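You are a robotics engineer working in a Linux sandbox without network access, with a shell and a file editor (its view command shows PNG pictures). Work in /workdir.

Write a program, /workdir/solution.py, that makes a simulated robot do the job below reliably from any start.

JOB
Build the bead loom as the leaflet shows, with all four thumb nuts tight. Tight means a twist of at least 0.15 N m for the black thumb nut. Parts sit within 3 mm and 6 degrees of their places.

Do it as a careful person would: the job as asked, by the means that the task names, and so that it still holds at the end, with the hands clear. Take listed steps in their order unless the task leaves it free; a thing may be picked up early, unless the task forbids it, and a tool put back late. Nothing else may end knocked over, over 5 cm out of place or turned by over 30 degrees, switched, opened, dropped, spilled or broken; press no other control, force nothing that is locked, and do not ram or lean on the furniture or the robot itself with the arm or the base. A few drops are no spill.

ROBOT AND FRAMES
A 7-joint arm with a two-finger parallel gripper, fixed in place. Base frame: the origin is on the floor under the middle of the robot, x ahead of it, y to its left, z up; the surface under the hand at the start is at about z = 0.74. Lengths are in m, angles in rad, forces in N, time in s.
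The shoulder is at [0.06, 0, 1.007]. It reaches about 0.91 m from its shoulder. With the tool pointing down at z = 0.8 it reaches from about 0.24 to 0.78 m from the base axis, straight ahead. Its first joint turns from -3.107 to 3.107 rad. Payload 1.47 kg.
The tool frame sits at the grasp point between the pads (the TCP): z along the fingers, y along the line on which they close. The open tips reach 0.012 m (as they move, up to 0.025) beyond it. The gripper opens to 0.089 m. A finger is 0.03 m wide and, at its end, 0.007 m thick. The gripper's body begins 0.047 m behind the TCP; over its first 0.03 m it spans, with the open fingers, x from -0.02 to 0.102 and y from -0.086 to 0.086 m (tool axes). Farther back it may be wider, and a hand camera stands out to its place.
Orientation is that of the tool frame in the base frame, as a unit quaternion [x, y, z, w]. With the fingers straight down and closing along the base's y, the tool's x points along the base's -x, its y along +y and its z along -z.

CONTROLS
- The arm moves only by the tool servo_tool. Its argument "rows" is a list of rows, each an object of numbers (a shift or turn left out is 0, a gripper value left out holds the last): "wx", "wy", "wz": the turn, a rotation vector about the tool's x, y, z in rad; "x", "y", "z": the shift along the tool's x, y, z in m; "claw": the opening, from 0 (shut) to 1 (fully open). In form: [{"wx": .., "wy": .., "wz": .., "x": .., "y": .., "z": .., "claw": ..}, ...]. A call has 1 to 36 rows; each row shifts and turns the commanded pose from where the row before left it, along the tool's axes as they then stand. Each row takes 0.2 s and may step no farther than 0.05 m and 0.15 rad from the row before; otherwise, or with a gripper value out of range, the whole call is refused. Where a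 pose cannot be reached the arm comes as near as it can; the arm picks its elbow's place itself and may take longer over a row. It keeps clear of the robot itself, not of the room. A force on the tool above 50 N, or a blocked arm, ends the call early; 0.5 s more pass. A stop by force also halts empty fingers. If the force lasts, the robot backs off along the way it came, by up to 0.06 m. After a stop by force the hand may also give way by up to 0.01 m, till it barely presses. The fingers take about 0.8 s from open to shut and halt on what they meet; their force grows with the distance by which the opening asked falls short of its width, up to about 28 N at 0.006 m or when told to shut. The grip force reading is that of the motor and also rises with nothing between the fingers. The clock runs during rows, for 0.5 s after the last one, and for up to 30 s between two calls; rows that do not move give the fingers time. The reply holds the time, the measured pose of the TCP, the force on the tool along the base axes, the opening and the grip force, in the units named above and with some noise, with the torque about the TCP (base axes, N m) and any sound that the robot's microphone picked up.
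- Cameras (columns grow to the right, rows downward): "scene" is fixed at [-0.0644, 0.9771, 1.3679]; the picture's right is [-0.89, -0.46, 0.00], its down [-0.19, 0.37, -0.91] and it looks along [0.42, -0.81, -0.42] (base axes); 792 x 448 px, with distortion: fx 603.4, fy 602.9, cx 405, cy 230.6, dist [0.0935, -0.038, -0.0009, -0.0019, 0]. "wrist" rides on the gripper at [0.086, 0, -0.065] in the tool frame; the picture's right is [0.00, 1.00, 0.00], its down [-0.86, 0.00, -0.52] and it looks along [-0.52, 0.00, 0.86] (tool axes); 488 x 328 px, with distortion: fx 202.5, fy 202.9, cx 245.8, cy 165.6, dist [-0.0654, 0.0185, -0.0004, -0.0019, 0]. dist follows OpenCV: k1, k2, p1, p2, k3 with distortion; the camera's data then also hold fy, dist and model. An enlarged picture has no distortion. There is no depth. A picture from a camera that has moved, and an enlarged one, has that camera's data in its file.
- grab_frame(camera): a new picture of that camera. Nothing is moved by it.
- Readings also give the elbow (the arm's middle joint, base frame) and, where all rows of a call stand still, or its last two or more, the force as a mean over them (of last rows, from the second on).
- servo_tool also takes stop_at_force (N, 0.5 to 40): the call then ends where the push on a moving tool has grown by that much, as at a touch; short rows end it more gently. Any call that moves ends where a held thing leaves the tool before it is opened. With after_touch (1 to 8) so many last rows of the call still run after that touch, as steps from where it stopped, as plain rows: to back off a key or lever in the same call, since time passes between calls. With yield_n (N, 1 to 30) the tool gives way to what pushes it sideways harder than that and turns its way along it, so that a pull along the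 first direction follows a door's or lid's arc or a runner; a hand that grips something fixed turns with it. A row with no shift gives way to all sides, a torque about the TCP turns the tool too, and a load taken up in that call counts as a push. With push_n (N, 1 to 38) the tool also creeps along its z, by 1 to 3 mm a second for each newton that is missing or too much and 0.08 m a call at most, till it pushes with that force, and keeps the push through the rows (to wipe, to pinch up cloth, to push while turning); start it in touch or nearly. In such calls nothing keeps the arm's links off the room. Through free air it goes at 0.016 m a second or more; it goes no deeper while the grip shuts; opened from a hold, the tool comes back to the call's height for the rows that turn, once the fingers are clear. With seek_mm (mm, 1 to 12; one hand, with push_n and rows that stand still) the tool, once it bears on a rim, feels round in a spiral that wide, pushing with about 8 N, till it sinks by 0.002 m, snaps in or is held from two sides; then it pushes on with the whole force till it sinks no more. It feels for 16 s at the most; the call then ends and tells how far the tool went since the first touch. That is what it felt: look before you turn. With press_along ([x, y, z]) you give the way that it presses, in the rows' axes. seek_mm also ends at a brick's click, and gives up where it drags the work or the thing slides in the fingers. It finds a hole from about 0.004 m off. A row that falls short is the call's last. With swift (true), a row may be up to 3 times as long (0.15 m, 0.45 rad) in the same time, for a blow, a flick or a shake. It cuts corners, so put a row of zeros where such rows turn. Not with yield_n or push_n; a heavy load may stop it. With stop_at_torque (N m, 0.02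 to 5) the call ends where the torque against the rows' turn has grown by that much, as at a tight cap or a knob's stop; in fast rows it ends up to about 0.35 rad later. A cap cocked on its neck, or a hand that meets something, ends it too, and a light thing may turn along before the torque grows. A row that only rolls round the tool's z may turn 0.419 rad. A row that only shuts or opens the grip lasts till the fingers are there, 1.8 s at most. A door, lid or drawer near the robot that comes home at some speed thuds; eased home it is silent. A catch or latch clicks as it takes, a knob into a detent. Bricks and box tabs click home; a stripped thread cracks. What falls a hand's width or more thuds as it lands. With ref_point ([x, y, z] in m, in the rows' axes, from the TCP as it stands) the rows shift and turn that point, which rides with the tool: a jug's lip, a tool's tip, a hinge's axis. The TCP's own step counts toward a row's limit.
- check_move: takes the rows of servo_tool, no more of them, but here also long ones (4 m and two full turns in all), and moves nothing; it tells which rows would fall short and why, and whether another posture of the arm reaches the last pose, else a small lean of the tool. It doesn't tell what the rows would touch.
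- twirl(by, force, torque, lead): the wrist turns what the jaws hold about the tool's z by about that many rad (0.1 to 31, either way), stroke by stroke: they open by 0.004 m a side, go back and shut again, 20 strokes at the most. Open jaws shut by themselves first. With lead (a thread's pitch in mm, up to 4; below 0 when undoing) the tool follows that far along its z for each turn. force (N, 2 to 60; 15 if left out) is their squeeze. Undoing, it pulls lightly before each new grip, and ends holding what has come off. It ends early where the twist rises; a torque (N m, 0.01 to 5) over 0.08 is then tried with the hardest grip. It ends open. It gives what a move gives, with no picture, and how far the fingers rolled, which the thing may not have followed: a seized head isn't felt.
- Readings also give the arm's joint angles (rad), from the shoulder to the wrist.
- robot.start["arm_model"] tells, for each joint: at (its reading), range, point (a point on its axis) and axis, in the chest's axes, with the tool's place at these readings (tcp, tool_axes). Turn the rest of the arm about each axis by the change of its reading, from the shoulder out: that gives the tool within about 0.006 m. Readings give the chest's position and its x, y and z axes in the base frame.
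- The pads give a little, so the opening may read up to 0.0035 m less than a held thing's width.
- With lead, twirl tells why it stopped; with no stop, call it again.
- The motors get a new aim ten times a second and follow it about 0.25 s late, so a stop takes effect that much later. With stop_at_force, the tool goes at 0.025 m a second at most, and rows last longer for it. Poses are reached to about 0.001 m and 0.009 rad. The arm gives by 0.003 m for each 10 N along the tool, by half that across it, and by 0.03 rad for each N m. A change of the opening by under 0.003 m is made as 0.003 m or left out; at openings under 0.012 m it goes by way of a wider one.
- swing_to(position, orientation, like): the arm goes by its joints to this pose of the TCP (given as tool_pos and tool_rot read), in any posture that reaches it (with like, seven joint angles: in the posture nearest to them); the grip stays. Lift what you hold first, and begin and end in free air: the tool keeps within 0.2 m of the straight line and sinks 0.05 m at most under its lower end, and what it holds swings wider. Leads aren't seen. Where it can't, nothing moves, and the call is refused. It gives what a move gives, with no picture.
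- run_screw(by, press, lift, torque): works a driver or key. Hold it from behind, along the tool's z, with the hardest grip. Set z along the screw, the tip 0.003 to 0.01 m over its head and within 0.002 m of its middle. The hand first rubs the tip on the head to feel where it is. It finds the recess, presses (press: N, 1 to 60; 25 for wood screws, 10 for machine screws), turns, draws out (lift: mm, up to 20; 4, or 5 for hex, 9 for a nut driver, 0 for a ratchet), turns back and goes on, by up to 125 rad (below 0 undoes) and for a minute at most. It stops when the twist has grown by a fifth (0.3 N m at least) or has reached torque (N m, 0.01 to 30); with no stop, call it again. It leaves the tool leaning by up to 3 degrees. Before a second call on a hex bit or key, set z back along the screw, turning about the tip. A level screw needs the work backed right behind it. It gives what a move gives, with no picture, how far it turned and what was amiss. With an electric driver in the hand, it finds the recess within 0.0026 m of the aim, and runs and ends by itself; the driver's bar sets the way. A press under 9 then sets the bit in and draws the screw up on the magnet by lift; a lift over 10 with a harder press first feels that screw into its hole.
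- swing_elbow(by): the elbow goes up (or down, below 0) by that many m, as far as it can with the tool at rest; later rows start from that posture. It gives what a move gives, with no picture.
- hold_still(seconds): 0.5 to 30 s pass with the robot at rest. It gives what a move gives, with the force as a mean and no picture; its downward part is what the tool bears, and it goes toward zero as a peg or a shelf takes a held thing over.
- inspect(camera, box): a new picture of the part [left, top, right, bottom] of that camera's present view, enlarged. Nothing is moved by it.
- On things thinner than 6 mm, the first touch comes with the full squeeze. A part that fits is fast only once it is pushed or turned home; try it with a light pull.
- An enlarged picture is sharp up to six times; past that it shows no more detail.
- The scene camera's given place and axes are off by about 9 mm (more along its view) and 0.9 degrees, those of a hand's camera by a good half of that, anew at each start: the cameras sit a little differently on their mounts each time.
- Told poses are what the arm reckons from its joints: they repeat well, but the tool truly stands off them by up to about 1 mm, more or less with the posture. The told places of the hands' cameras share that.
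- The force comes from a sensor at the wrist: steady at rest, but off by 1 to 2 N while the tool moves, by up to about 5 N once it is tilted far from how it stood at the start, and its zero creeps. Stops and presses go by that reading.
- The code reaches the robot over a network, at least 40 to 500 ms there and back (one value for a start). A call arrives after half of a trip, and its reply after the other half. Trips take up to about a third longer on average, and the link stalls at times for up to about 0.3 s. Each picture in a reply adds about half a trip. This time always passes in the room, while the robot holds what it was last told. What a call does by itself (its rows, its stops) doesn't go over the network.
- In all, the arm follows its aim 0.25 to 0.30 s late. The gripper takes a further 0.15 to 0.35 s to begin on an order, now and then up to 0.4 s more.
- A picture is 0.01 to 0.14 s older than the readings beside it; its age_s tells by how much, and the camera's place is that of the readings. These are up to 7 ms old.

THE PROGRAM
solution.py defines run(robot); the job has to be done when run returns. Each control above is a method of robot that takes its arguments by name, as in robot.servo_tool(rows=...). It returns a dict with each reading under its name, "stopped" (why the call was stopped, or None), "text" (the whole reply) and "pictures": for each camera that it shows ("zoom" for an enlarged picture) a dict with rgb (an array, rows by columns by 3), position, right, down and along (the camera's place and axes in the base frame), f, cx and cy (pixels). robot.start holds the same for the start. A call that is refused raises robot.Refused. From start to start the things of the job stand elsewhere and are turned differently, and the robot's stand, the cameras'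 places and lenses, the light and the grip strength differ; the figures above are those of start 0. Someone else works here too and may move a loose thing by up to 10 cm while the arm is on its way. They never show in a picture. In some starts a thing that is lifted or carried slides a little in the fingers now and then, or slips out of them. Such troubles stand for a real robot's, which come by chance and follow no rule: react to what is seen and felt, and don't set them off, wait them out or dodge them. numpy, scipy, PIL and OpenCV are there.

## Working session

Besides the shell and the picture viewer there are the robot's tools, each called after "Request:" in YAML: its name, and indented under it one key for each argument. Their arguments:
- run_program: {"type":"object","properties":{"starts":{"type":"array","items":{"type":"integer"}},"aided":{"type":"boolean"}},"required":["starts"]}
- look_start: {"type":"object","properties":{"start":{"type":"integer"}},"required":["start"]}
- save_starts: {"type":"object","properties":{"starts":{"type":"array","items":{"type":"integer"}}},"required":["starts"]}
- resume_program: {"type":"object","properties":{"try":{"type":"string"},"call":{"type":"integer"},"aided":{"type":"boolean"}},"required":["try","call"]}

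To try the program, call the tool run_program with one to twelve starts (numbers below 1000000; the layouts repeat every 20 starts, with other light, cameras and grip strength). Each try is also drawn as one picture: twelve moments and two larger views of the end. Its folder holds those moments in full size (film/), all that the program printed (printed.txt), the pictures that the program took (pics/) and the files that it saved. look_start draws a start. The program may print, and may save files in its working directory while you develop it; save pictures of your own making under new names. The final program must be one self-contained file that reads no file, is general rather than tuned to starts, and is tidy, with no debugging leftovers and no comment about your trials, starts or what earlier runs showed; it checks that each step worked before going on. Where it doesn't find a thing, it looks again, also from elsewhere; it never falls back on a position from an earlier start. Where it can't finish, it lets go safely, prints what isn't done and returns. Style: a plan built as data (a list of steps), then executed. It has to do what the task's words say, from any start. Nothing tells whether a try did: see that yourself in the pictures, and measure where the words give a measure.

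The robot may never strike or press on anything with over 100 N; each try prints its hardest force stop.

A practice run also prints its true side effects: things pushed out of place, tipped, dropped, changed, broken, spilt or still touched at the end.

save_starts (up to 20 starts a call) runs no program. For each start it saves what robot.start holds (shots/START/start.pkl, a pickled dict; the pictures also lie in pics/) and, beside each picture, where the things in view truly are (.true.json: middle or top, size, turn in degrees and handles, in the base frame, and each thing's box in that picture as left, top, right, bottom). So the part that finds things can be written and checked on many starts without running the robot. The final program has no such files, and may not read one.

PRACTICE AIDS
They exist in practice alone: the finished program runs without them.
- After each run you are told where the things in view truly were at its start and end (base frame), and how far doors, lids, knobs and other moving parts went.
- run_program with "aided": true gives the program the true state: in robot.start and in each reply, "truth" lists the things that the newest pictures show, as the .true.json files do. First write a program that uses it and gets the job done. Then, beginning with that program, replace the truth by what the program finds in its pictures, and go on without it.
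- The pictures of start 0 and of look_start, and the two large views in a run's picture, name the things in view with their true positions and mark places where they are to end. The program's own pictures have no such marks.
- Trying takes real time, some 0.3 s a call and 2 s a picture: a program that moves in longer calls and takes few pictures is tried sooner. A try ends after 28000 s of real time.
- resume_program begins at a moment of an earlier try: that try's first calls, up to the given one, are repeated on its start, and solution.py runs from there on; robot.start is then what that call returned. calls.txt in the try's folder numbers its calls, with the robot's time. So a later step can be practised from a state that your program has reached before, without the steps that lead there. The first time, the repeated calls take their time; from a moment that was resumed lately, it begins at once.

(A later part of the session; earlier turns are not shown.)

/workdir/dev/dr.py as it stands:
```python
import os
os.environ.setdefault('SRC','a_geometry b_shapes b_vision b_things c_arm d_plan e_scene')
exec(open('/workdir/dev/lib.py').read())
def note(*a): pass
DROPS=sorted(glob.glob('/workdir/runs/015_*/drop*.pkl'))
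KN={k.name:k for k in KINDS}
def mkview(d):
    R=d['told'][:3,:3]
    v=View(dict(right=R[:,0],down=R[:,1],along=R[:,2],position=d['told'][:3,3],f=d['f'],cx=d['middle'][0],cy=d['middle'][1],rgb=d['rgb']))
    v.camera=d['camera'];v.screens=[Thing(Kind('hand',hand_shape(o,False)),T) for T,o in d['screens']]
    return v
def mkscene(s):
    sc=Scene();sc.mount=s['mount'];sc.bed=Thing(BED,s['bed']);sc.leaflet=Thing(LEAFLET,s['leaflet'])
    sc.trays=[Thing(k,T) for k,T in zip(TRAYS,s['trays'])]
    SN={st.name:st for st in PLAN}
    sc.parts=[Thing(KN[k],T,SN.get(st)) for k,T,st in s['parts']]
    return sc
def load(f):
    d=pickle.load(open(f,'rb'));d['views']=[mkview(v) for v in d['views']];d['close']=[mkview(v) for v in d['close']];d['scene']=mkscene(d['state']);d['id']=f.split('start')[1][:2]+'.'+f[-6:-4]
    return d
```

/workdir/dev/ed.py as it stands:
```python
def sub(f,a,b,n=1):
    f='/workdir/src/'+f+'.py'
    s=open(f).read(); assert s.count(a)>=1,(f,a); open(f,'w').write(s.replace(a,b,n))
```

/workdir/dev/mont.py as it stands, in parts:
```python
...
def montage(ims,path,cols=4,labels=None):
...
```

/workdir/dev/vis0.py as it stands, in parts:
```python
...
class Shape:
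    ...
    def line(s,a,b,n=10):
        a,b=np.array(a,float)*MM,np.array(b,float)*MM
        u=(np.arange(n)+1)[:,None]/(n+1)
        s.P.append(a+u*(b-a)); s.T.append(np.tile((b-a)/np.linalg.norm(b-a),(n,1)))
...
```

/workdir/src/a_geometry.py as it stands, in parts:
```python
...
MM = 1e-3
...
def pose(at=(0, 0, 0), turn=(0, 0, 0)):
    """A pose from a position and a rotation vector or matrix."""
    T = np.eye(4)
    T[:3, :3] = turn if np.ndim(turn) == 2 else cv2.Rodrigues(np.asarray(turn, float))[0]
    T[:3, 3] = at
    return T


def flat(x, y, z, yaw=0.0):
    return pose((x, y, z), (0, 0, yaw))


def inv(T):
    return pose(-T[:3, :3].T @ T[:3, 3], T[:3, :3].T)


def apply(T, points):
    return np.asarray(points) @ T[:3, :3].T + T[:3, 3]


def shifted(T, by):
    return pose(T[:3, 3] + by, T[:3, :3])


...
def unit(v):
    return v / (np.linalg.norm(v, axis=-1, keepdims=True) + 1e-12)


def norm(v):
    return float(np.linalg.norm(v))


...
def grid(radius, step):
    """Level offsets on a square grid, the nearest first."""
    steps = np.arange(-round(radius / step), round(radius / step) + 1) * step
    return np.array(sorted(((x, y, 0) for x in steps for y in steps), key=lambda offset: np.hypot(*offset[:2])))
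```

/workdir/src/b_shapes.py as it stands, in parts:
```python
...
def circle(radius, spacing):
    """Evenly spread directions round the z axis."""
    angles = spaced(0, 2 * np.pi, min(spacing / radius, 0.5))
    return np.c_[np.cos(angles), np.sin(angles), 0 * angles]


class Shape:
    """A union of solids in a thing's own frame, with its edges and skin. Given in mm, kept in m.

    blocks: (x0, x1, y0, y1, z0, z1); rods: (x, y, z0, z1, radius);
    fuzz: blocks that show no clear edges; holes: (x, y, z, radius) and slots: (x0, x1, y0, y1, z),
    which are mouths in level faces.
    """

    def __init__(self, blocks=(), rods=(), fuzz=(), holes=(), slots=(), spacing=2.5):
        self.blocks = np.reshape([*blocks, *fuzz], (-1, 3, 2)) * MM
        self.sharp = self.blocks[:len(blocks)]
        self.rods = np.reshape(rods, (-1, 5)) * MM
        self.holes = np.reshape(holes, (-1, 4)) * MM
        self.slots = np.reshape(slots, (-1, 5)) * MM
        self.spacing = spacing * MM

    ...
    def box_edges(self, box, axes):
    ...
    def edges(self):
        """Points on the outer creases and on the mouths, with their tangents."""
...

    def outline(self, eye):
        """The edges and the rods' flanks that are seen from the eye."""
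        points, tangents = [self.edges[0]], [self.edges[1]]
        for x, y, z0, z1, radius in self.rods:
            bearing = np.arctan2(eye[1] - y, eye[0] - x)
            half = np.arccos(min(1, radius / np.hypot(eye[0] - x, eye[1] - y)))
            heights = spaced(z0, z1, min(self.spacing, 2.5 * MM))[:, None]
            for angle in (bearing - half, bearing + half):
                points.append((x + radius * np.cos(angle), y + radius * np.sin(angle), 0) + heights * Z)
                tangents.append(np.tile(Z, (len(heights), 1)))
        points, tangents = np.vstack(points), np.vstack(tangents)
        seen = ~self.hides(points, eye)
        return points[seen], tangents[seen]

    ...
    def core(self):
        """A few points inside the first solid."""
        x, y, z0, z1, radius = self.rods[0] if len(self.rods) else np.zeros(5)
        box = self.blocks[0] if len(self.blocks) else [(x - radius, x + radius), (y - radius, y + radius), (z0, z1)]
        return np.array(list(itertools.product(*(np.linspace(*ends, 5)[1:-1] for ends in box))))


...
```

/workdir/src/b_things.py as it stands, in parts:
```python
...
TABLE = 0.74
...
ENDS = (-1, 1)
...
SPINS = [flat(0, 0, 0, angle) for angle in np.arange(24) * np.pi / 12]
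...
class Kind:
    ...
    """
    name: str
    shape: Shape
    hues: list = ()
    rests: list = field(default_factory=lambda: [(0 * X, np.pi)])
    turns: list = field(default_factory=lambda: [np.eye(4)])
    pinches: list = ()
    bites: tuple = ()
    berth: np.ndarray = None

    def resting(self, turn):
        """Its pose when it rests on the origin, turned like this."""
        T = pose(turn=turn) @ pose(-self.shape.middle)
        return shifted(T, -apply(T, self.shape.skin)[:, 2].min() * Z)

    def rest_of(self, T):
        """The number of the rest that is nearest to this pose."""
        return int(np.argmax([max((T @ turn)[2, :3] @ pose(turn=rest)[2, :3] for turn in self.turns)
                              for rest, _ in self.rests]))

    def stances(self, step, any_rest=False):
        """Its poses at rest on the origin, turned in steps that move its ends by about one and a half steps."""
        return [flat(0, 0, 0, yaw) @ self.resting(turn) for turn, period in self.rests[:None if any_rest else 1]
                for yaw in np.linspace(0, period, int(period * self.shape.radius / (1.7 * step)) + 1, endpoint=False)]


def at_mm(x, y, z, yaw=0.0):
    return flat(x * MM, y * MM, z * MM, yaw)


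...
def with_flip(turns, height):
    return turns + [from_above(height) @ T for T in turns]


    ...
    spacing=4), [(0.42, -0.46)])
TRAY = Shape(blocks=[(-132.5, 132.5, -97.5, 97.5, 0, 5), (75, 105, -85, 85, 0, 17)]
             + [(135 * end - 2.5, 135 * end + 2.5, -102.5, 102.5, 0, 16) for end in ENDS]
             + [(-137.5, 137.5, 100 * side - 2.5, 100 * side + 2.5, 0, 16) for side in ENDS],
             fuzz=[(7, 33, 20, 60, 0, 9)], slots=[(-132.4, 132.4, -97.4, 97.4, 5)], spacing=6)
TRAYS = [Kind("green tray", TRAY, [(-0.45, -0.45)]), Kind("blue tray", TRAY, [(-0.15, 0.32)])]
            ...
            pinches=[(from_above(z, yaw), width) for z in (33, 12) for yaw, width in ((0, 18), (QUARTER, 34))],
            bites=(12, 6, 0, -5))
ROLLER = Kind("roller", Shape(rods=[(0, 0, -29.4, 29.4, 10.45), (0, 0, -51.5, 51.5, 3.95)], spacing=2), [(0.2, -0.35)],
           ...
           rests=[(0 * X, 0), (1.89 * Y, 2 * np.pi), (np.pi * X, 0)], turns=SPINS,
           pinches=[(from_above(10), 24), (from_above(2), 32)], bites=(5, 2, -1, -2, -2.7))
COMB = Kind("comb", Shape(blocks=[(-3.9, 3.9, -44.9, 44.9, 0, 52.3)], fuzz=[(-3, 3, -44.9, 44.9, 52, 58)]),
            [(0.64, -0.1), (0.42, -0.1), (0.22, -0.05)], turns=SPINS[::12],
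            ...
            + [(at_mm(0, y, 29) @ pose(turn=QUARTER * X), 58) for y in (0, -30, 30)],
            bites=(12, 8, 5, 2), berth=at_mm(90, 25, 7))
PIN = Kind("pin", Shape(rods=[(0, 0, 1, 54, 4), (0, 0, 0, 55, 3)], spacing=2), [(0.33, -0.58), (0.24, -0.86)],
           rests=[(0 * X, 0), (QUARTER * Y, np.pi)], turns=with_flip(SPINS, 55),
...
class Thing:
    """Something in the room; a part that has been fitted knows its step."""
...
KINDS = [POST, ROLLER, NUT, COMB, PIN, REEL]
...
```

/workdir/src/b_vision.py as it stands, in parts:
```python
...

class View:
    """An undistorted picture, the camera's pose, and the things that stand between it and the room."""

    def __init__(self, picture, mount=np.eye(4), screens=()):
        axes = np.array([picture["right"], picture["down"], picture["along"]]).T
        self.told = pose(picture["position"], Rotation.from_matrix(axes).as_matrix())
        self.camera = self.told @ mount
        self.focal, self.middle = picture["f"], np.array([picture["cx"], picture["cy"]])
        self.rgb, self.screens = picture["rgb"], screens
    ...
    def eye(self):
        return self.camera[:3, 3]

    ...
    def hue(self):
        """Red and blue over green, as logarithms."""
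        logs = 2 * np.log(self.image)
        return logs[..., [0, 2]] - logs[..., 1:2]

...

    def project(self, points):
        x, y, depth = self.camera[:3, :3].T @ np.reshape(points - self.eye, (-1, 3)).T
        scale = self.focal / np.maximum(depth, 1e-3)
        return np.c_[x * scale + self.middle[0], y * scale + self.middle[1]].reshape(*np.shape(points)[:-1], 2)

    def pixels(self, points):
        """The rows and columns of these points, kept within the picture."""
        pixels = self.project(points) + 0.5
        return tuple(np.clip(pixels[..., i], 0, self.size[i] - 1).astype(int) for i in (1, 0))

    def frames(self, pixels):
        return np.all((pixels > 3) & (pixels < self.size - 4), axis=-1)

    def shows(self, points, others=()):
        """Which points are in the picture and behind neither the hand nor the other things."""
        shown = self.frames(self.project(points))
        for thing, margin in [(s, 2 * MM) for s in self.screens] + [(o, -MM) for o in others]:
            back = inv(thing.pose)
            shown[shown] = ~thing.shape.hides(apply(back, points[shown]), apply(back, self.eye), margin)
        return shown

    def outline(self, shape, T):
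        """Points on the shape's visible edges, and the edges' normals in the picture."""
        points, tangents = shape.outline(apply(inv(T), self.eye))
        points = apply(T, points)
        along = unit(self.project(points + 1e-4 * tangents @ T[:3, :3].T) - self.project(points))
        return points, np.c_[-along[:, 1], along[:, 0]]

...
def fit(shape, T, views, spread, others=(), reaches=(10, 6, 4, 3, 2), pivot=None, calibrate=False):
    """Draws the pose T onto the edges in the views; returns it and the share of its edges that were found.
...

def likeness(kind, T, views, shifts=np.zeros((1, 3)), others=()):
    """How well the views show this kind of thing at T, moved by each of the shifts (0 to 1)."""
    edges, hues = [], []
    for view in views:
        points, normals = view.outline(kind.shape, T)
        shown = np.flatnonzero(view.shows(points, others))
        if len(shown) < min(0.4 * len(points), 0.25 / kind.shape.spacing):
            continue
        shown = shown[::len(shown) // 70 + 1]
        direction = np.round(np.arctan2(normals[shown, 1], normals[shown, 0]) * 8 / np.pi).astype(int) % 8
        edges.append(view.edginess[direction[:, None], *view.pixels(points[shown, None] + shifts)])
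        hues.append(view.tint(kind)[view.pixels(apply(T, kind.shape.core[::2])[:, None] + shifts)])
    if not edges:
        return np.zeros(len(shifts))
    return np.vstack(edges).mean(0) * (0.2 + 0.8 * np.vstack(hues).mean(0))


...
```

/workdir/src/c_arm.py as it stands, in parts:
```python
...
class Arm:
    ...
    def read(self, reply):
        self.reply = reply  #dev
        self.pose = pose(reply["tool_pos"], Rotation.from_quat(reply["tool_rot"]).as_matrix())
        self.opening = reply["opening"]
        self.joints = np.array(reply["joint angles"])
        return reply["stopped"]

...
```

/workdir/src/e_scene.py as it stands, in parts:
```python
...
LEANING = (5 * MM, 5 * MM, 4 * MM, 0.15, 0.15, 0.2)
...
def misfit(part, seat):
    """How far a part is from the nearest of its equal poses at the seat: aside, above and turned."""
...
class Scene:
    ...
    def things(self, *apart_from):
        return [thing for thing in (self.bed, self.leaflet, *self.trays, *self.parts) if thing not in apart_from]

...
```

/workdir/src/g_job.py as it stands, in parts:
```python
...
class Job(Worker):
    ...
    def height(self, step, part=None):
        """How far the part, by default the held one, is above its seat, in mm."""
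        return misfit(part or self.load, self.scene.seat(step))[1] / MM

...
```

View /workdir/pics/c.png

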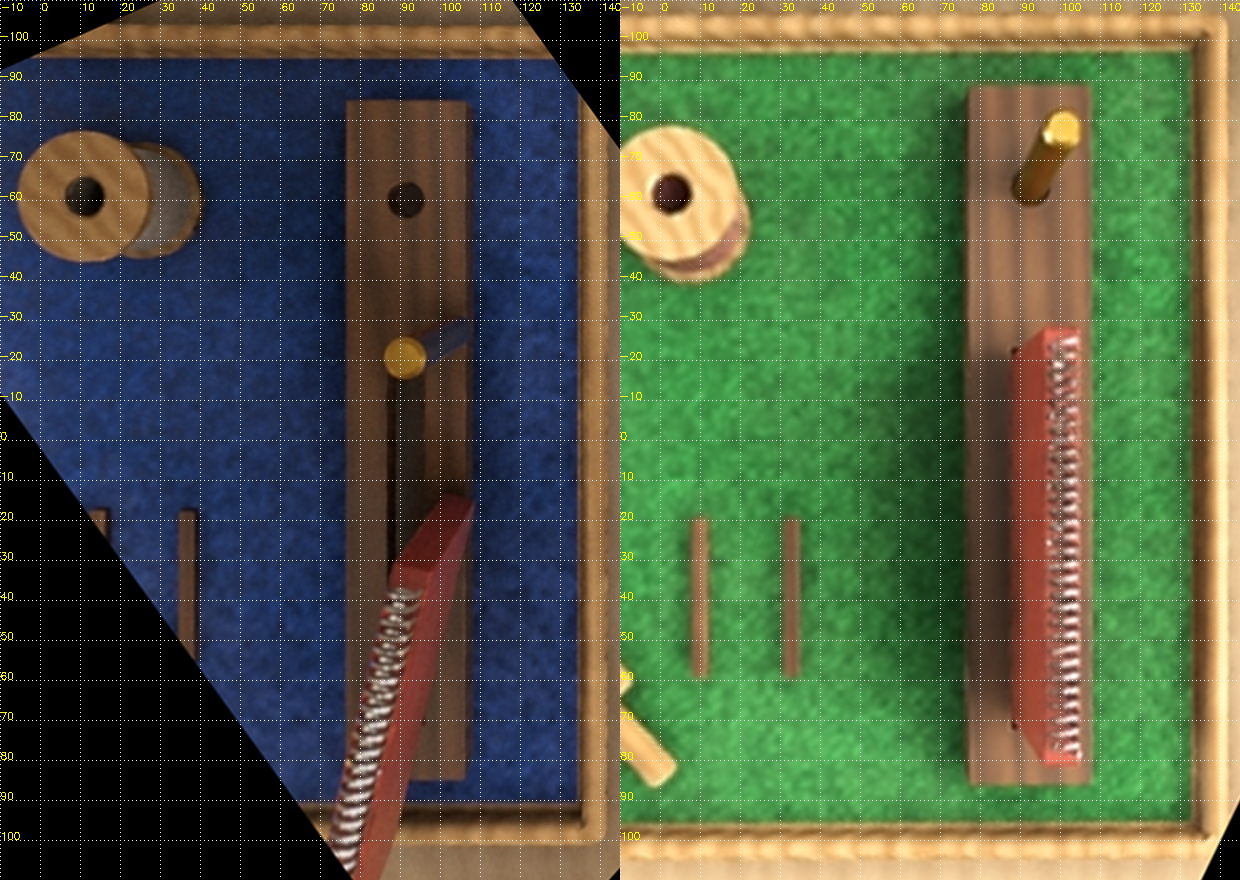

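View /workdir/pics/c1.png

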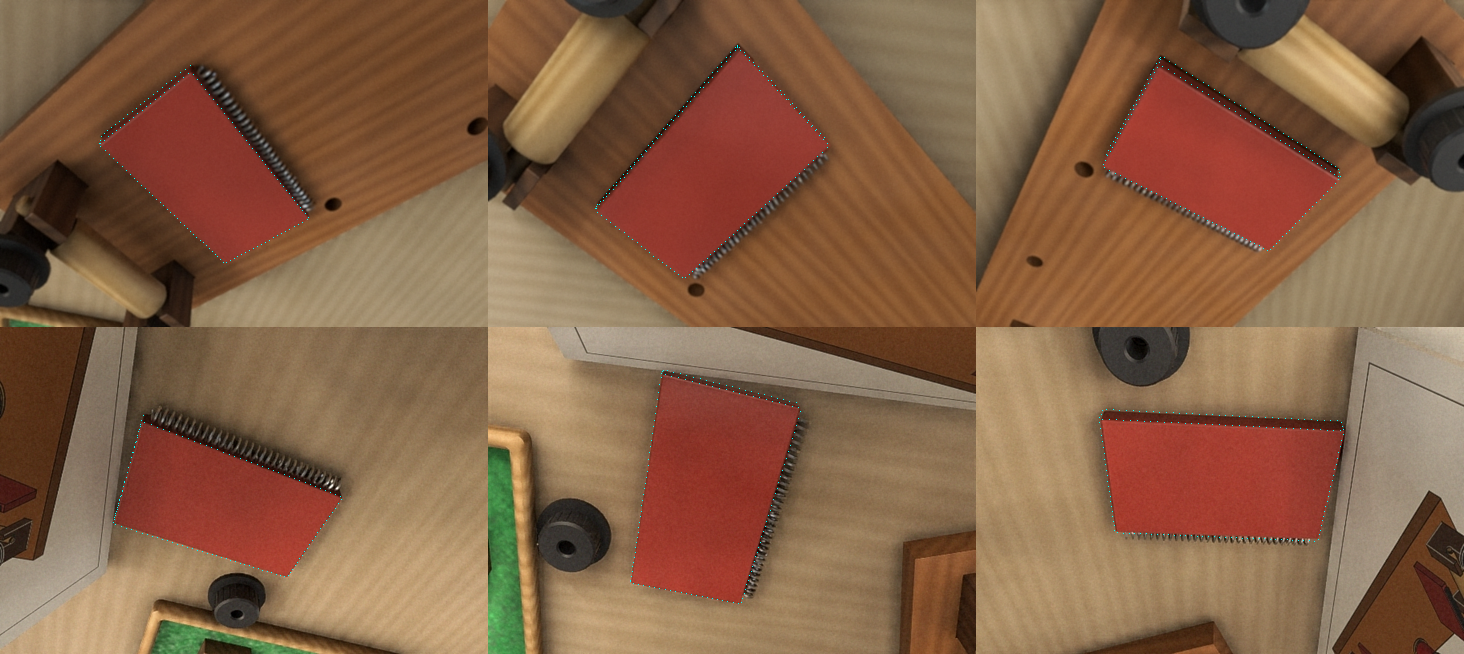

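```bash
cd /workdir; cp -r src dev/src_v2; cat > /tmp/e.py <<'E'
exec(open('/workdir/dev/ed.py').read())
# shapes: ribs
sub('b_shapes','''    fuzz: blocks that show no clear edges; holes: (x, y, z, radius) and slots: (x0, x1, y0, y1, z),
    which are mouths in level faces.''','''    coils: blocks that show many edges across y and no others; holes: (x, y, z, radius) and
    slots: (x0, x1, y0, y1, z), which are mouths in level faces.''')
sub('b_shapes','''rods=(), fuzz=(), holes''','''rods=(), coils=(), holes''')
sub('b_shapes','''[*blocks, *fuzz], (-1, 3, 2)) * MM
        self.sharp = self.blocks[:len(blocks)]''','''[*blocks, *coils], (-1, 3, 2)) * MM
        self.sharp, self.coils = np.split(self.blocks, [len(blocks)])''')
sub('b_shapes','''    def outline(self, eye):
        """The edges and the rods' flanks that are seen from the eye."""
        points, tangents = [self.edges[0]], [self.edges[1]]
''','''    def outline(self, eye, turns=False):
        """The edges and the rods' flanks that are seen from the eye, and if asked the turns of the coils."""
        points, tangents = [self.edges[0]], [self.edges[1]]
        for box in self.coils if turns else ():
            for row, *_ in self.box_edges(box, [1]):
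                points.append(row)
                tangents.append(np.cross(Y, unit(eye - row)))
''')
sub('b_things','''             fuzz=[(7, 33, 20, 60, 0, 9)], slots=[(-132.4, 132.4, -97.4, 97.4, 5)], spacing=6)''','''             holes=[(90, -60, 17, 4.3)], slots=[(-132.4, 132.4, -97.4, 97.4, 5), (85.7, 94.3, -20.3, 70.3, 17)],
             spacing=5)''')
sub('b_things','''(75, 105, -85, 85, 0, 17)]''','''(75, 105, -85, 85, 0, 17),
                     (6.5, 10.5, 20, 60, 0, 9), (29.5, 33.5, 20, 60, 0, 9)]''')
sub('b_things','''fuzz=[(-3, 3, -44.9, 44.9, 52, 58)]''','''coils=[(-2.5, 2.5, -43, 43, 52, 58)]''')
E
python /tmp/e.py
cat > dev/d4.py <<'E'
exec(open('/workdir/dev/dr.py').read())
# hue statistics of dropped pins/combs at the true centre
for f in DROPS:
    d=pickle.load(open(f,'rb'))
    if d['kind']!='pin' or not d['truth']: continue
    d=load(f);t=d['truth'];c=np.array(t['centre'])
    out=[]
    for v in d['views']+d['close']:
        if t['tilt']<20: P=c+np.linspace(-.02,.0275,8)[:,None]*Z
        else: P=c+grid(.002,.001)
        h=v.hue[v.pixels(P)];out.append('%5.2f %5.2f'%tuple(h[-1] if t['tilt']<20 else h[h[:,1].argsort()[len(h)//4]]))
    print(d['id'],t['tilt'],' | '.join(out))
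v=d['views'][1]
for f in DROPS[::9]:
    d=load(f);v=d['views'][1];sc=d['scene'];o=[]
    for P in (apply(sc.bed.pose,[(x*MM,-90*MM,0) for x in range(-100,100,10)]),apply(sc.bed.pose,[(x*MM,0,.018) for x in range(-80,80,10)]),np.vstack([apply(t.pose,[(x*MM,y*MM,.016) for x in range(-130,130,10) for y in (-100,100)]) for t in sc.trays])):
        P=P[v.shows(P)]; o.append(np.median(v.hue[v.pixels(P)],0) if len(P) else None)
    print(d['id'],'table,bed,rim',o)
E
python dev/d4.py
```

```text
60.13 90  0.30 -0.76 |  0.25 -0.70 |  0.30 -0.72 |  0.27 -0.88 |  0.32 -0.84 |  0.33 -0.85
61.13 90  0.30 -0.75 |  0.23 -0.67 |  0.27 -0.78 |  0.28 -0.84 |  0.31 -0.81 |  0.31 -0.84
62.12 90  0.20 -0.70 |  0.23 -0.62 |  0.24 -0.75 |  0.30 -0.84 |  0.28 -0.78 |  0.34 -0.86
62.13 0  0.25 -0.73 |  0.25 -0.70 |  0.23 -0.74 |  0.23 -0.75 |  0.11 -0.58 |  0.02 -0.24
63.12 0  0.21 -0.76 |  0.22 -0.77 |  0.25 -0.81 |  0.03 -0.43 |  0.27 -0.80 |  0.25 -0.83
63.13 0  0.26 -0.77 |  0.26 -0.82 |  0.26 -0.81 |  0.19 -0.74 |  0.29 -0.81 |  0.21 -0.76
64.13 90  0.33 -0.77 |  0.20 -0.67 |  0.24 -0.73 |  0.25 -0.76 |  0.25 -0.81 |  0.27 -0.76
65.12 90  0.21 -0.60 |  0.20 -0.68 |  0.27 -0.76 |  0.29 -0.82 |  0.30 -0.83 |  0.27 -0.81
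65.13 90  0.28 -0.71 |  0.25 -0.66 |  0.23 -0.73 |  0.29 -0.80 |  0.30 -0.78 |  0.30 -0.80
66.12 90  0.22 -0.80 |  0.13 -0.50 |  0.14 -0.70 |  0.23 -0.76 |  0.23 -0.76 |  0.25 -0.79
66.13 0  0.23 -0.64 |  0.14 -0.71 |  0.23 -0.80 |  0.23 -0.84 |  0.24 -0.75 |  0.26 -0.80
67.12 0  0.33 -0.86 |  0.30 -0.83 |  0.17 -0.67 |  0.20 -0.71 |  0.29 -0.82 |  0.27 -0.82
67.13 90  0.38 -0.86 |  0.32 -0.77 |  0.24 -0.50 |  0.39 -0.75 |  0.38 -0.90 |  0.38 -0.82
68.12 98  0.24 -0.78 |  0.28 -0.86 |  0.25 -0.81 |  0.28 -0.85 |  0.26 -0.90 |  0.32 -0.83
68.13 90  0.30 -0.82 |  0.18 -0.58 |  0.25 -0.71 |  0.27 -0.83 |  0.30 -0.79 |  0.29 -0.82
70.12 76  0.15 -0.40 |  0.21 -0.58 |  0.30 -0.80 |  0.30 -0.82 |  0.24 -0.72 |  0.26 -0.73
70.13 75  0.33 -0.79 |  0.33 -0.80 |  0.22 -0.49 |  0.31 -0.86 |  0.34 -0.85 |  0.33 -0.83
60.06 table,bed,rim [array([ 0.174, -0.285], dtype=float32), array([ 0.403, -0.428], dtype=float32), array([-0.042, -0.515], dtype=float32)]
61.06 table,bed,rim [array([ 0.167, -0.244], dtype=float32), array([ 0.378, -0.367], dtype=float32), array([-0.093, -0.518], dtype=float32)]
62.11 table,bed,rim [array([ 0.139, -0.217], dtype=float32), array([ 0.366, -0.361], dtype=float32), array([-0.291, -0.501], dtype=float32)]
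63.14 table,bed,rim [array([ 0.196, -0.271], dtype=float32), array([ 0.409, -0.405], dtype=float32), array([ 0.048, -0.493], dtype=float32)]
65.06 table,bed,rim [array([ 0.158, -0.22 ], dtype=float32), array([ 0.389, -0.395], dtype=float32), array([-0.136, -0.485], dtype=float32)]
66.11 table,bed,rim [array([ 0.133, -0.217], dtype=float32), array([ 0.371, -0.4  ], dtype=float32), array([-0.262, -0.496], dtype=float32)]
67.04 table,bed,rim [array([ 0.225, -0.284], dtype=float32), array([ 0.399, -0.417], dtype=float32), array([ 0.303, -0.41 ], dtype=float32)]
67.15 table,bed,rim [array([ 0.209, -0.278], dtype=float32), array([ 0.391, -0.353], dtype=float32), array([-0.127,  0.324], dtype=float32)]
68.14 table,bed,rim [array([ 0.173, -0.278], dtype=float32), array([ 0.398, -0.43 ], dtype=float32), array([-0.568, -0.557], dtype=float32)]
69.14 table,bed,rim [None, array([ 0.416, -0.491], dtype=float32), array([ 0.149, -0.445], dtype=float32)]
70.11 table,bed,rim [array([ 0.172, -0.233], dtype=float32), array([ 0.364, -0.343], dtype=float32), array([-0.037, -0.472], dtype=float32)]
```

```bash
cd /workdir; cat > /tmp/e.py <<'E'
exec(open('/workdir/dev/ed.py').read())
s=open('/workdir/src/b_vision.py').read()
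a=s.index('class View:');b=s.index('    def project(self, points):')
s=s[:a]+'''UNTOLD = 0.3


class View:
    """An undistorted picture, the camera's pose, and the things that stand between it and the room."""

    def __init__(self, picture, mount=np.eye(4), screens=()):
        axes = np.array([picture["right"], picture["down"], picture["along"]]).T
        self.told = pose(picture["position"], Rotation.from_matrix(axes).as_matrix())
        self.camera = self.told @ mount
        self.focal, self.middle = picture["f"], np.array([picture["cx"], picture["cy"]])
        self.rgb, self.screens = picture["rgb"], screens
        self.size = np.array(self.rgb.shape[1::-1])
        self.image = cv2.GaussianBlur(np.sqrt(self.rgb.astype(np.float32) + 20), (0, 0), 0.8)

    @property
    def eye(self):
        return self.camera[:3, 3]

    @cached_property
    def hue(self):
        """Red and blue over green, as logarithms."""
        logs = 2 * np.log(self.image)
        return logs[..., [0, 2]] - logs[..., 1:2]

    def tint(self, kind):
        """How well each pixel's hue suits this kind of thing (0 to 1)."""
        return np.exp(-0.5 * ((self.hue[:, :, None] - kind.hues) ** 2).sum(-1).min(-1) / kind.hue_spread ** 2)

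    @cached_property
    def edginess(self):
        """For each of eight directions, how clear an edge lies across it at each pixel (0 to 1)."""
        smooth = cv2.GaussianBlur(self.image, (0, 0), 0.7)
        dy, dx = np.gradient(smooth, axis=(0, 1)) / np.linalg.norm(smooth, axis=2, keepdims=True)
        a, b = (cv2.GaussianBlur(square.sum(2), (0, 0), 1.2) for square in (dx * dx - dy * dy, 2 * dx * dy))
        power = np.hypot(a, b) + 1e-9
        maps = [np.maximum(a * np.cos(turn) + b * np.sin(turn), 0) / power for turn in np.arange(8) * np.pi / 4]
        return np.array([m ** 2 * power / (power + 0.015 ** 2) for m in maps])

    def covered(self, things, floor):
        """Which pixels show the hand or one of these things, rather than a floor at this height."""
        columns, rows = np.meshgrid(*(np.arange(1.5, length, 4) for length in self.size))
        rays = np.c_[(np.c_[columns.ravel(), rows.ravel()] - self.middle) / self.focal, np.ones(rows.size)] @ self.camera[:3, :3].T
        points = self.eye + rays * ((floor - self.eye[2]) / np.minimum(rays[:, 2], -0.05))[:, None]
        hidden = ~self.shows(points, things, margin=MM).reshape(rows.shape)
        return cv2.resize(hidden.astype(np.float32), tuple(self.size)) > 0.2

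'''+s[b:]
s=s.replace('''    def shows(self, points, others=()):''','''    def shows(self, points, others=(), margin=-MM):''')
s=s.replace('''        for thing, margin in [(s, 2 * MM) for s in self.screens] + [(o, -MM) for o in others]:''','''        for thing, grown in [(s, 2 * MM) for s in self.screens] + [(o, margin) for o in others]:''')
s=s.replace('''apply(back, self.eye), margin)''','''apply(back, self.eye), grown)''')
s=s.replace('''    def outline(self, shape, T):''','''    def outline(self, shape, T, turns=False):''')
s=s.replace('''shape.outline(apply(inv(T), self.eye))''','''shape.outline(apply(inv(T), self.eye), turns)''')
s=s.replace('np.all((pixels > 3) & (pixels < self.size - 4), axis=-1)','np.all((pixels > 1) & (pixels < self.size - 2), axis=-1)')
a=s.index('def likeness(')
s=s[:a]+'''class Clues:
    """The signs of one kind of thing in a view, with nothing told where other things account for the picture.

    covers: things that hide what is behind them; grounds: things whose edges are no sign of anything else.
    """

    def __init__(self, view, kind, covers=(), grounds=(), slack=1):
        self.view, self.kind = view, kind
        self.hidden = view.covered(covers, TABLE)
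        lines = self.hidden.astype(np.uint8)
        for thing in grounds:
            points, normals = view.outline(thing.shape, thing.pose)
            shown = view.shows(points, [other for other in grounds if other is not thing])
            scales = view.focal / np.linalg.norm(points - view.eye, axis=1)
            for pixel, (x, y), scale in zip(view.project(points)[shown], normals[shown], scales[shown]):
                ends = np.round(pixel + np.outer(ENDS, (y, -x)) * thing.shape.spacing * scale / 2).astype(int)
                cv2.line(lines, *map(tuple, ends.tolist()), 1, round(3 + 2 * MM * scale))
        self.novel = view.edginess * (lines == 0)
        spread = np.array([cv2.dilate(edges, np.ones((2 * slack + 1,) * 2)) for edges in self.novel])
        self.edges = np.maximum(spread, UNTOLD * lines)
        self.tint = np.where(self.hidden, UNTOLD, view.tint(kind))

    def signs(self, T, shifts, turns):
        """The edges at points of the outline and the tints within it (rows), for each move of the pose T (columns)."""
        view, shape = self.view, self.kind.shape
        points, normals = view.outline(shape, T, turns=True)
        shown = np.flatnonzero(view.frames(view.project(points)) & ~self.hidden[view.pixels(points)])
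        if len(shown) < min(0.4 * len(points), 0.25 / shape.spacing):
            return np.full((12, len(shifts)), UNTOLD), np.full((3, len(shifts)), UNTOLD)
        shown = shown[::len(shown) // 70 + 1]
        direction = np.round(np.arctan2(normals[shown, 1], normals[shown, 0]) * 8 / np.pi).astype(int) % 8
        points = np.vstack([points[shown], apply(T, shape.core[::2])])[:, None]
        swings = 0 if turns is None else np.cross(turns, points - apply(T, shape.middle))
        rows, columns = view.pixels(points + shifts + swings)
        count = len(shown)
        return self.edges[direction[:, None], rows[:count], columns[:count]], self.tint[rows[count:], columns[count:]]


def likeness(clues, T, shifts=np.zeros((1, 3)), turns=None):
    """How well the clues bear out the pose T, moved by each of the shifts and turned about its middle (0 to 1)."""
    edges, tints = map(np.vstack, zip(*(clue.signs(T, shifts, turns) for clue in clues)))
    return edges.mean(0) * (0.2 + 0.8 * np.sqrt(tints.mean(0)))


def scan(clues, stances, spot, step):
    """The likeness and the pose of the best of the stances within six steps of the spot."""
    shifts, best = grid(6 * step, step), (0.0, shifted(stances[0], spot))
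    for stance in stances:
        scores = likeness(clues, shifted(stance, spot), shifts)
        if scores.max() > best[0]:
            best = scores.max(), shifted(stance, spot + shifts[scores.argmax()])
    return best


def settle(clues, T):
    """The likeness and the pose of the best fit round T, found by random moves that grow smaller."""
    moves = np.random.default_rng(0).normal(size=(7, 300, 6)) * (2 * MM, 2 * MM, 3 * MM, 0.1, 0.1, 0.06)
    for tries in moves * np.linspace(1.3, 0.25, 7)[:, None, None]:
        move = tries[np.argsort(-likeness(clues, T, tries[:, :3], tries[:, 3:]))[:6]].mean(0)
        middle = apply(T, clues[0].kind.shape.middle)
        T = pose(middle + move[:3], move[3:]) @ pose(-middle) @ T
    return likeness(clues, T)[0], T
'''
open('/workdir/src/b_vision.py','w').write(s)
sub('b_things','''    berth: np.ndarray = None
''','''    berth: np.ndarray = None
    twins: list = field(default_factory=lambda: [np.eye(4)])
    hue_spread: float = 0.18
''')
sub('b_things','''            bites=(12, 6, 0, -5))''','''            bites=(12, 6, 0, -5), twins=with_flip(SPINS[::12], 45))''')
sub('b_things','''bites=(5, 2, -1, -2, -2.7))''','''bites=(5, 2, -1, -2, -2.7), twins=with_flip(SPINS[:1], 16))''')
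sub('b_things','''berth=at_mm(90, 25, 7))''','''berth=at_mm(90, 25, 7), twins=with_flip(SPINS[:1], 52.3))''')
sub('b_things','''[(0.33, -0.58), (0.24, -0.86)]''','''[(0.26, -0.74)]''')
E
python /tmp/e.py
cat > dev/d5.py <<'E'
exec(open('/workdir/dev/dr.py').read())
from multiprocessing import Pool
def locate(sc,kind,views,c):
    covers=sc.parts+[sc.leaflet];grounds=[sc.bed,*sc.trays]
    coarse=[Clues(v,kind,covers,grounds,4) for v in views];fine=[Clues(v,kind,covers,grounds,1) for v in views]
    G=[]
    for rest,period in kind.rests:
        st=[flat(0,0,0,y)@kind.resting(rest) for y in np.linspace(0,period,int(period*kind.shape.radius/.005)+1,endpoint=False)]
        h=apply(st[0],kind.shape.middle)[2]
        G+=[scan(coarse,st,c-h*Z,1.5*MM)]
    out=[]
    for s,T in sorted(G,key=lambda g:-g[0])[:3]:
        s,T=settle(coarse,T)
        for tw in kind.twins:
            U,sh=fit(kind.shape,T@tw,views,LEANING,sc.things())
            out.append((likeness(fine,U)[0],sh,U))
    return sorted(out,key=lambda o:-o[0]*o[1])
def one(fs):
    R={};extra=[]
    for f in fs:
        d=load(f);sc=d['scene'];kind=KN[d['kind']];sc.parts+=extra
        if not d['close']: continue
        t0=time.time();c=np.array(d['truth']['centre']);out=locate(sc,kind,d['close'],c);l,sh,T=out[0]
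        th=Thing(kind,T);extra.append(th);R[d['id']]=T
        rivals=[o for o in out if misfit(Thing(kind,o[2]),T)[2]>.5]
        print(d['id'],kind.name[:5],'like %.2f share %.2f'%(l,sh),'err',np.round((th.middle-c)/MM,1),'tilt %.0f/%d'%(np.degrees(np.arccos(T[2,2])),d['truth']['tilt']),'rival %.2f %.2f'%(rivals[0][:2] if rivals else (0,0)),'%.0fs'%(time.time()-t0),flush=True)
    return R
groups={}
for f in DROPS: groups.setdefault(os.path.dirname(f),[]).append(f)
with Pool(2) as p: RR=p.map(one,list(groups.values()),1)
pickle.dump({k:v for R in RR for k,v in R.items()},open('/workdir/dev/dropref.pkl','wb'))
E
OMP_NUM_THREADS=1 OPENBLAS_NUM_THREADS=1 python dev/d5.py | sort -k2,2 -k1,1
```

```text
60.10 comb like 0.53 share 0.85 err [-0.6  0.9  0.1] tilt 84/83 rival 0.49 0.82 1s
60.11 comb like 0.38 share 0.87 err [0.  0.2 1.6] tilt 7/7 rival 0.40 0.80 1s
61.10 comb like 0.52 share 0.85 err [ 0.1 -0.9 -0.4] tilt 100/100 rival 0.46 0.84 1s
61.11 comb like 0.57 share 0.76 err [ 0.8 -1.1  0.1] tilt 76/77 rival 0.51 0.72 1s
62.11 comb like 0.52 share 0.78 err [0.9 1.2 0.2] tilt 89/90 rival 0.50 0.75 1s
63.10 comb like 0.59 share 0.92 err [ 1.3  0.9 -0.2] tilt 90/90 rival 0.54 0.87 1s
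63.11 comb like 0.56 share 0.82 err [ 0.8  0.3 -4.9] tilt 180/0 rival 0.54 0.79 1s
64.10 comb like 0.48 share 0.89 err [-0.2 -0.5  0.6] tilt 0/0 rival 0.47 0.83 1s
65.11 comb like 0.67 share 0.89 err [-0.5 -0.9  0.1] tilt 91/89 rival 0.56 0.83 1s
66.10 comb like 0.65 share 0.82 err [-0.1 -1.6  0.6] tilt 85/84 rival 0.60 0.85 1s
66.11 comb like 0.50 share 0.77 err [ 0.6 -0.   0.1] tilt 89/90 rival 0.50 0.73 1s
67.10 comb like 0.53 share 0.87 err [-0.7 -1.1  0.6] tilt 0/0 rival 0.47 0.81 1s
67.11 comb like 0.47 share 0.81 err [-0.4 -0.7  0.3] tilt 0/0 rival 0.44 0.79 1s
68.10 comb like 0.51 share 0.72 err [-1.2  0.1  1.3] tilt 0/0 rival 0.50 0.73 1s
68.11 comb like 0.56 share 0.75 err [-0.8 -0.4  0.3] tilt 90/90 rival 0.48 0.81 1s
69.10 comb like 0.68 share 0.89 err [-0.2  0.9 -1.1] tilt 101/103 rival 0.59 0.88 1s
70.10 comb like 0.60 share 0.87 err [-2.   0.1 -0.8] tilt 78/79 rival 0.52 0.80 1s
70.11 comb like 0.39 share 0.80 err [-1.9 -0.3 -1.3] tilt 7/7 rival 0.36 0.73 1s
60.13 pin like 0.66 share 0.69 err [-0.2  0.6  1. ] tilt 89/90 rival 0.22 0.26 1s
61.13 pin like 0.59 share 0.64 err [ 0.2 -1.3 -0.2] tilt 90/90 rival 0.18 0.26 1s
62.12 pin like 0.60 share 0.62 err [ 0.3  1.  -1.1] tilt 95/90 rival 0.18 0.31 1s
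62.13 pin like 0.51 share 0.53 err [1.4 1.  0.3] tilt 1/0 rival 0.14 0.22 1s
63.12 pin like 0.35 share 0.71 err [ 0.7 -0.2  1.2] tilt 1/0 rival 0.18 0.32 1s
63.13 pin like 0.42 share 0.51 err [-2.  -2.6  2.4] tilt 8/0 rival 0.19 0.23 1s
64.13 pin like 0.75 share 0.78 err [0.4 0.1 0.4] tilt 90/90 rival 0.37 0.44 1s
65.12 pin like 0.70 share 0.73 err [-0.4 -0.9  0.1] tilt 90/90 rival 0.26 0.27 1s
65.13 pin like 0.66 share 0.67 err [-0.2 -1.   0.4] tilt 91/90 rival 0.63 0.55 1s
66.12 pin like 0.56 share 0.68 err [ 1.3 -0.6  0.8] tilt 89/90 rival 0.20 0.36 1s
66.13 pin like 0.37 share 0.75 err [ 0.6 -0.2  1.2] tilt 0/0 rival 0.17 0.21 1s
67.12 pin like 0.45 share 0.45 err [-2.6 -1.1  2.4] tilt 4/0 rival 0.16 0.25 1s
67.13 pin like 0.56 share 0.77 err [-1.3 -0.9 -0.1] tilt 90/90 rival 0.19 0.37 1s
68.12 pin like 0.65 share 0.62 err [-0.6 -0.7  1.6] tilt 96/98 rival 0.38 0.42 1s
68.13 pin like 0.19 share 0.35 err [-6.  -4.8 -1.4] tilt 86/90 rival 0.19 0.34 1s
70.12 pin like 0.55 share 0.62 err [-1.  -0.3  0.7] tilt 103/76 rival 0.30 0.43 1s
70.13 pin like 0.65 share 0.61 err [-1.7 -0.5 -0.2] tilt 74/75 rival 0.30 0.38 1s
67.00 post like 0.74 share 0.85 err [-1.1 -0.9 -0.2] tilt 89/90 rival 0.68 0.78 2s
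67.01 post like 0.61 share 0.82 err [-0.4 -0.3 -0.3] tilt 90/90 rival 0.60 0.79 2s
67.02 post like 0.43 share 0.77 err [-0.5  0.   0.2] tilt 0/0 rival 0.45 0.70 2s
67.03 post like 0.71 share 0.88 err [-0.8 -0.6 -0.2] tilt 90/90 rival 0.73 0.81 2s
70.00 post like 0.76 share 0.81 err [-2.5 -0.6 -0.2] tilt 89/90 rival 0.68 0.69 2s
70.01 post like 0.76 share 0.78 err [-2.   0.1  0.1] tilt 90/90 rival 0.67 0.65 2s
70.02 post like 0.75 share 0.76 err [-1.8 -1.4  0.2] tilt 1/0 rival 0.71 0.68 2s
70.03 post like 0.77 share 0.83 err [-1.4 -1.  -0. ] tilt 90/90 rival 0.67 0.74 2s
60.14 reel like 0.66 share 0.75 err [-0.7 -0.2  0.6] tilt 0/0 rival 0.30 0.25 1s
60.15 reel like 0.59 share 0.68 err [-0.3 -0.1  0.5] tilt 0/0 rival 0.25 0.22 1s
61.14 reel like 0.62 share 0.71 err [-0.1 -0.9 -0.3] tilt 0/0 rival 0.32 0.25 1s
61.15 reel like 0.66 share 0.81 err [ 0.5 -0.7  0.2] tilt 97/83 rival 0.37 0.26 1s
62.14 reel like 0.60 share 0.74 err [0.6 0.4 0.6] tilt 0/0 rival 0.31 0.28 1s
62.15 reel like 0.86 share 0.86 err [1.5 1.1 1.1] tilt 0/0 rival 0.34 0.26 1s
63.14 reel like 0.38 share 0.51 err [ 0.4  0.9 -0.9] tilt 114/107 rival 0.21 0.28 1s
63.15 reel like 0.63 share 0.75 err [0.6 0.2 0.3] tilt 0/0 rival 0.33 0.30 1s
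64.14 reel like 0.42 share 0.86 err [-0.1  0.2  0.5] tilt 90/90 rival 0.22 0.25 1s
65.15 reel like 0.87 share 0.90 err [-0.8 -1.1  1.4] tilt 1/0 rival 0.30 0.23 1s
66.14 reel like 0.35 share 0.80 err [ 0.6 -0.5  1. ] tilt 90/90 rival 0.25 0.27 1s
66.15 reel like 0.81 share 0.72 err [-0.6 -2.   1.2] tilt 0/0 rival 0.38 0.27 1s
67.14 reel like 0.36 share 0.82 err [-0.9 -0.   0.6] tilt 90/90 rival 0.20 0.27 1s
67.15 reel like 0.60 share 0.85 err [-0.4 -0.9  0.4] tilt 90/90 rival 0.40 0.31 1s
68.14 reel like 0.58 share 0.56 err [-1.1 -2.1  0.5] tilt 5/0 rival 0.27 0.24 1s
68.15 reel like 0.59 share 0.75 err [-0.2 -0.4  0.6] tilt 90/90 rival 0.39 0.33 1s
69.14 reel like 0.74 share 0.82 err [1.  0.2 0.4] tilt 0/0 rival 0.35 0.27 1s
70.14 reel like 0.69 share 0.74 err [-1.6 -0.9 -0.2] tilt 0/0 rival 0.33 0.29 1s
70.15 reel like 0.64 share 0.87 err [-2.1 -0.5  0.2] tilt 90/90 rival 0.37 0.28 1s
67.04 rolle like 0.65 share 0.79 err [-0.5 -0.1  0.2] tilt 89/90 rival 0.00 0.00 1s
67.05 rolle like 0.80 share 0.78 err [-0.5 -1.  -0.5] tilt 89/90 rival 0.00 0.00 1s
69.04 rolle like 0.78 share 0.84 err [ 0.8  1.1 -0.2] tilt 90/90 rival 0.00 0.00 1s
69.05 rolle like 0.65 share 0.75 err [ 0.3  0.4 -0.5] tilt 94/95 rival 0.00 0.00 1s
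70.04 rolle like 0.73 share 0.72 err [-1.9 -0.1  0.2] tilt 94/94 rival 0.00 0.00 1s
70.05 rolle like 0.79 share 0.76 err [-0.8 -1.2 -0.6] tilt 90/90 rival 0.00 0.00 1s
60.06 thumb like 0.70 share 0.72 err [0.  1.  0.8] tilt 0/0 rival 0.55 0.51 1s
60.07 thumb like 0.47 share 0.73 err [-0.   0.3  0.5] tilt 0/0 rival 0.36 0.38 1s
60.08 thumb like 0.80 share 0.79 err [ 0.1 -0.1  1. ] tilt 0/0 rival 0.62 0.54 1s
61.06 thumb like 0.54 share 0.70 err [ 0.2 -0.5 -0.3] tilt 1/0 rival 0.56 0.39 1s
61.07 thumb like 0.63 share 0.71 err [ 0.1 -0.6 -0.4] tilt 144/144 rival 0.51 0.30 1s
61.09 thumb like 0.64 share 0.66 err [-0.4 -0.7  0.1] tilt 108/108 rival 0.47 0.34 1s
64.06 thumb like 0.79 share 0.78 err [-0.6  0.   0.1] tilt 1/0 rival 0.68 0.59 1s
64.07 thumb like 0.77 share 0.78 err [-0.2  0.4  0.3] tilt 0/0 rival 0.65 0.57 1s
64.09 thumb like 0.76 share 0.77 err [-1.  -0.5  0.3] tilt 0/0 rival 0.61 0.52 1s
65.06 thumb like 0.80 share 0.74 err [ 0.3 -0.9  0.2] tilt 1/0 rival 0.66 0.60 1s
65.07 thumb like 0.82 share 0.84 err [-0.3 -0.4  0.2] tilt 179/180 rival 0.49 0.32 1s
65.08 thumb like 0.78 share 0.81 err [ 0.2 -0.8  0.3] tilt 0/0 rival 0.60 0.52 1s
67.07 thumb like 0.82 share 0.78 err [-0.5 -0.5  0.1] tilt 0/0 rival 0.70 0.59 1s
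68.06 thumb like 0.77 share 0.73 err [-0.8 -1.2  0.1] tilt 0/0 rival 0.60 0.49 1s
68.08 thumb like 0.76 share 0.74 err [-0.4 -0.7  0.4] tilt 1/0 rival 0.51 0.44 1s
68.09 thumb like 0.82 share 0.77 err [-0.3 -0.7  0.3] tilt 0/0 rival 0.72 0.58 1s
69.06 thumb like 0.67 share 0.75 err [ 0.8  0.6 -0.1] tilt 15/15 rival 0.56 0.48 1s
69.07 thumb like 0.81 share 0.81 err [0.4 0.5 0.3] tilt 1/0 rival 0.64 0.61 1s
69.08 thumb like 0.68 share 0.79 err [0.2 0.7 0.2] tilt 108/108 rival 0.36 0.26 1s
70.07 thumb like 0.79 share 0.81 err [-2.3 -0.3 -0.2] tilt 0/0 rival 0.63 0.47 1s
```

```bash
cd /workdir; cat > dev/d6.py <<'E'
exec(open('/workdir/dev/dr.py').read())
REF=pickle.load(open('/workdir/dev/dropref.pkl','rb'))
H={k.name:[] for k in KINDS}
def evidence(kind,T,views,others):
    tot=0
    for v in views:
        P,n=v.outline(kind.shape,T,True);s=v.shows(P,others);P,n=P[s],n[s]
        dirn=np.round(np.arctan2(n[:,1],n[:,0])*8/np.pi).astype(int)%8
        E=np.array([cv2.dilate(e,np.ones((3,3))) for e in v.edginess])
        tot+=np.sum(E[dirn,*v.pixels(P)]-.5)
    return tot
for f in DROPS:
    d=load(f)
    if d['id'] not in REF: continue
    kind=KN[d['kind']];T=REF[d['id']]
    if d['id']=='63.11': T=REF[d['id']]=T@kind.twins[1]
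    for v in d['views']+d['close']:
        P=apply(T,kind.shape.core[::2]);P=P[v.shows(P,d['scene'].things())];H[kind.name].append(v.hue[v.pixels(P)])
    if len(kind.twins)>1:
        print(d['id'],kind.name,np.round([evidence(kind,T@t,d['close'],d['scene'].things()) for t in kind.twins]),np.round([evidence(kind,T@t,d['views'],d['scene'].things()) for t in kind.twins]))
pickle.dump(REF,open('/workdir/dev/dropref.pkl','wb'))
ims=[]
for k in KINDS:
    h=np.vstack(H[k.name]);im=np.full((400,400,3),255,np.uint8)
    for x in np.arange(-.4,1.6,.2): cv2.line(im,(int((x+.5)*200),0),(int((x+.5)*200),400),(200,200,200));cv2.putText(im,'%.1f'%x,(int((x+.5)*200),390),0,.35,(0,0,0))
    for y in np.arange(-1.2,.6,.2): cv2.line(im,(0,int((y+1.4)*200)),(400,int((y+1.4)*200)),(200,200,200));cv2.putText(im,'%.1f'%y,(0,int((y+1.4)*200)),0,.35,(0,0,0))
    for x,y in h: cv2.circle(im,(int((x+.5)*200),int((y+1.4)*200)),1,(0,0,200))
    for x,y in k.hues: cv2.circle(im,(int((x+.5)*200),int((y+1.4)*200)),int(k.hue_spread*200),(255,0,0))
    ims.append(im)
montage(ims,'/workdir/pics/c.png',3,[k.name for k in KINDS])
E
python dev/d6.py | sort -k2,2 -k1,1
```

```text
60.10 comb [91. 46.] [64. 59.]
60.11 comb [31. 82.] [-27.  65.]
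61.10 comb [102.  50.] [58. 45.]
61.11 comb [130.  68.] [54. 97.]
62.11 comb [83. 42.] [43. 50.]
63.10 comb [164. 118.] [139.  51.]
63.11 comb [104. 123.] [ 47. 116.]
64.10 comb [111. 123.] [ 68. 152.]
65.11 comb [162.  85.] [156.  50.]
66.10 comb [128. 158.] [106. 140.]
66.11 comb [123.  42.] [70. 49.]
67.10 comb [108.  68.] [ 46. 103.]
67.11 comb [105. 122.] [ 30. 125.]
68.10 comb [105. 105.] [ 58. 102.]
68.11 comb [117.  40.] [98. 57.]
69.10 comb [131.  76.] [91. 46.]
70.10 comb [152.  83.] [ 85. 109.]
70.11 comb [48. 52.] [-31.  77.]
67.00 post [223. 186. 166. 161.] [192. 183. 173. 182.]
67.01 post [174. 153. 149. 151.] [141. 133. 121. 125.]
67.02 post [132.  48. 110.  87.] [81. 31. 74. 53.]
67.03 post [215. 190. 217. 197.] [211. 200. 209. 202.]
70.00 post [222. 132. 145. 113.] [215. 187. 142. 142.]
70.01 post [227. 128. 155. 138.] [228. 166. 187. 174.]
70.02 post [222. 126. 179. 146.] [176.  94. 142. 106.]
70.03 post [241. 147. 163. 137.] [239. 174. 153. 140.]
60.06 thumb nut [121. -39.] [141.  48.]
60.07 thumb nut [118. -56.] [111.   5.]
60.08 thumb nut [160. -34.] [153.  48.]
61.06 thumb nut [122. -47.] [130.  21.]
61.07 thumb nut [  75. -107.] [85. 55.]
61.09 thumb nut [ 70. -81.] [79. 21.]
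64.06 thumb nut [160. -41.] [179.  58.]
64.07 thumb nut [156. -33.] [166.  52.]
64.09 thumb nut [166. -23.] [184.  59.]
65.06 thumb nut [159. -25.] [181.  74.]
65.07 thumb nut [ 108. -138.] [100.  59.]
65.08 thumb nut [161. -24.] [178.  56.]
67.07 thumb nut [175. -43.] [188.  62.]
68.06 thumb nut [152. -32.] [155.  59.]
68.08 thumb nut [135. -32.] [107.  14.]
68.09 thumb nut [169. -30.] [188.  64.]
69.06 thumb nut [141. -33.] [162.  38.]
69.07 thumb nut [157. -35.] [179.  51.]
69.08 thumb nut [ 78. -83.] [78. 23.]
70.07 thumb nut [161. -24.] [132.  63.]
```

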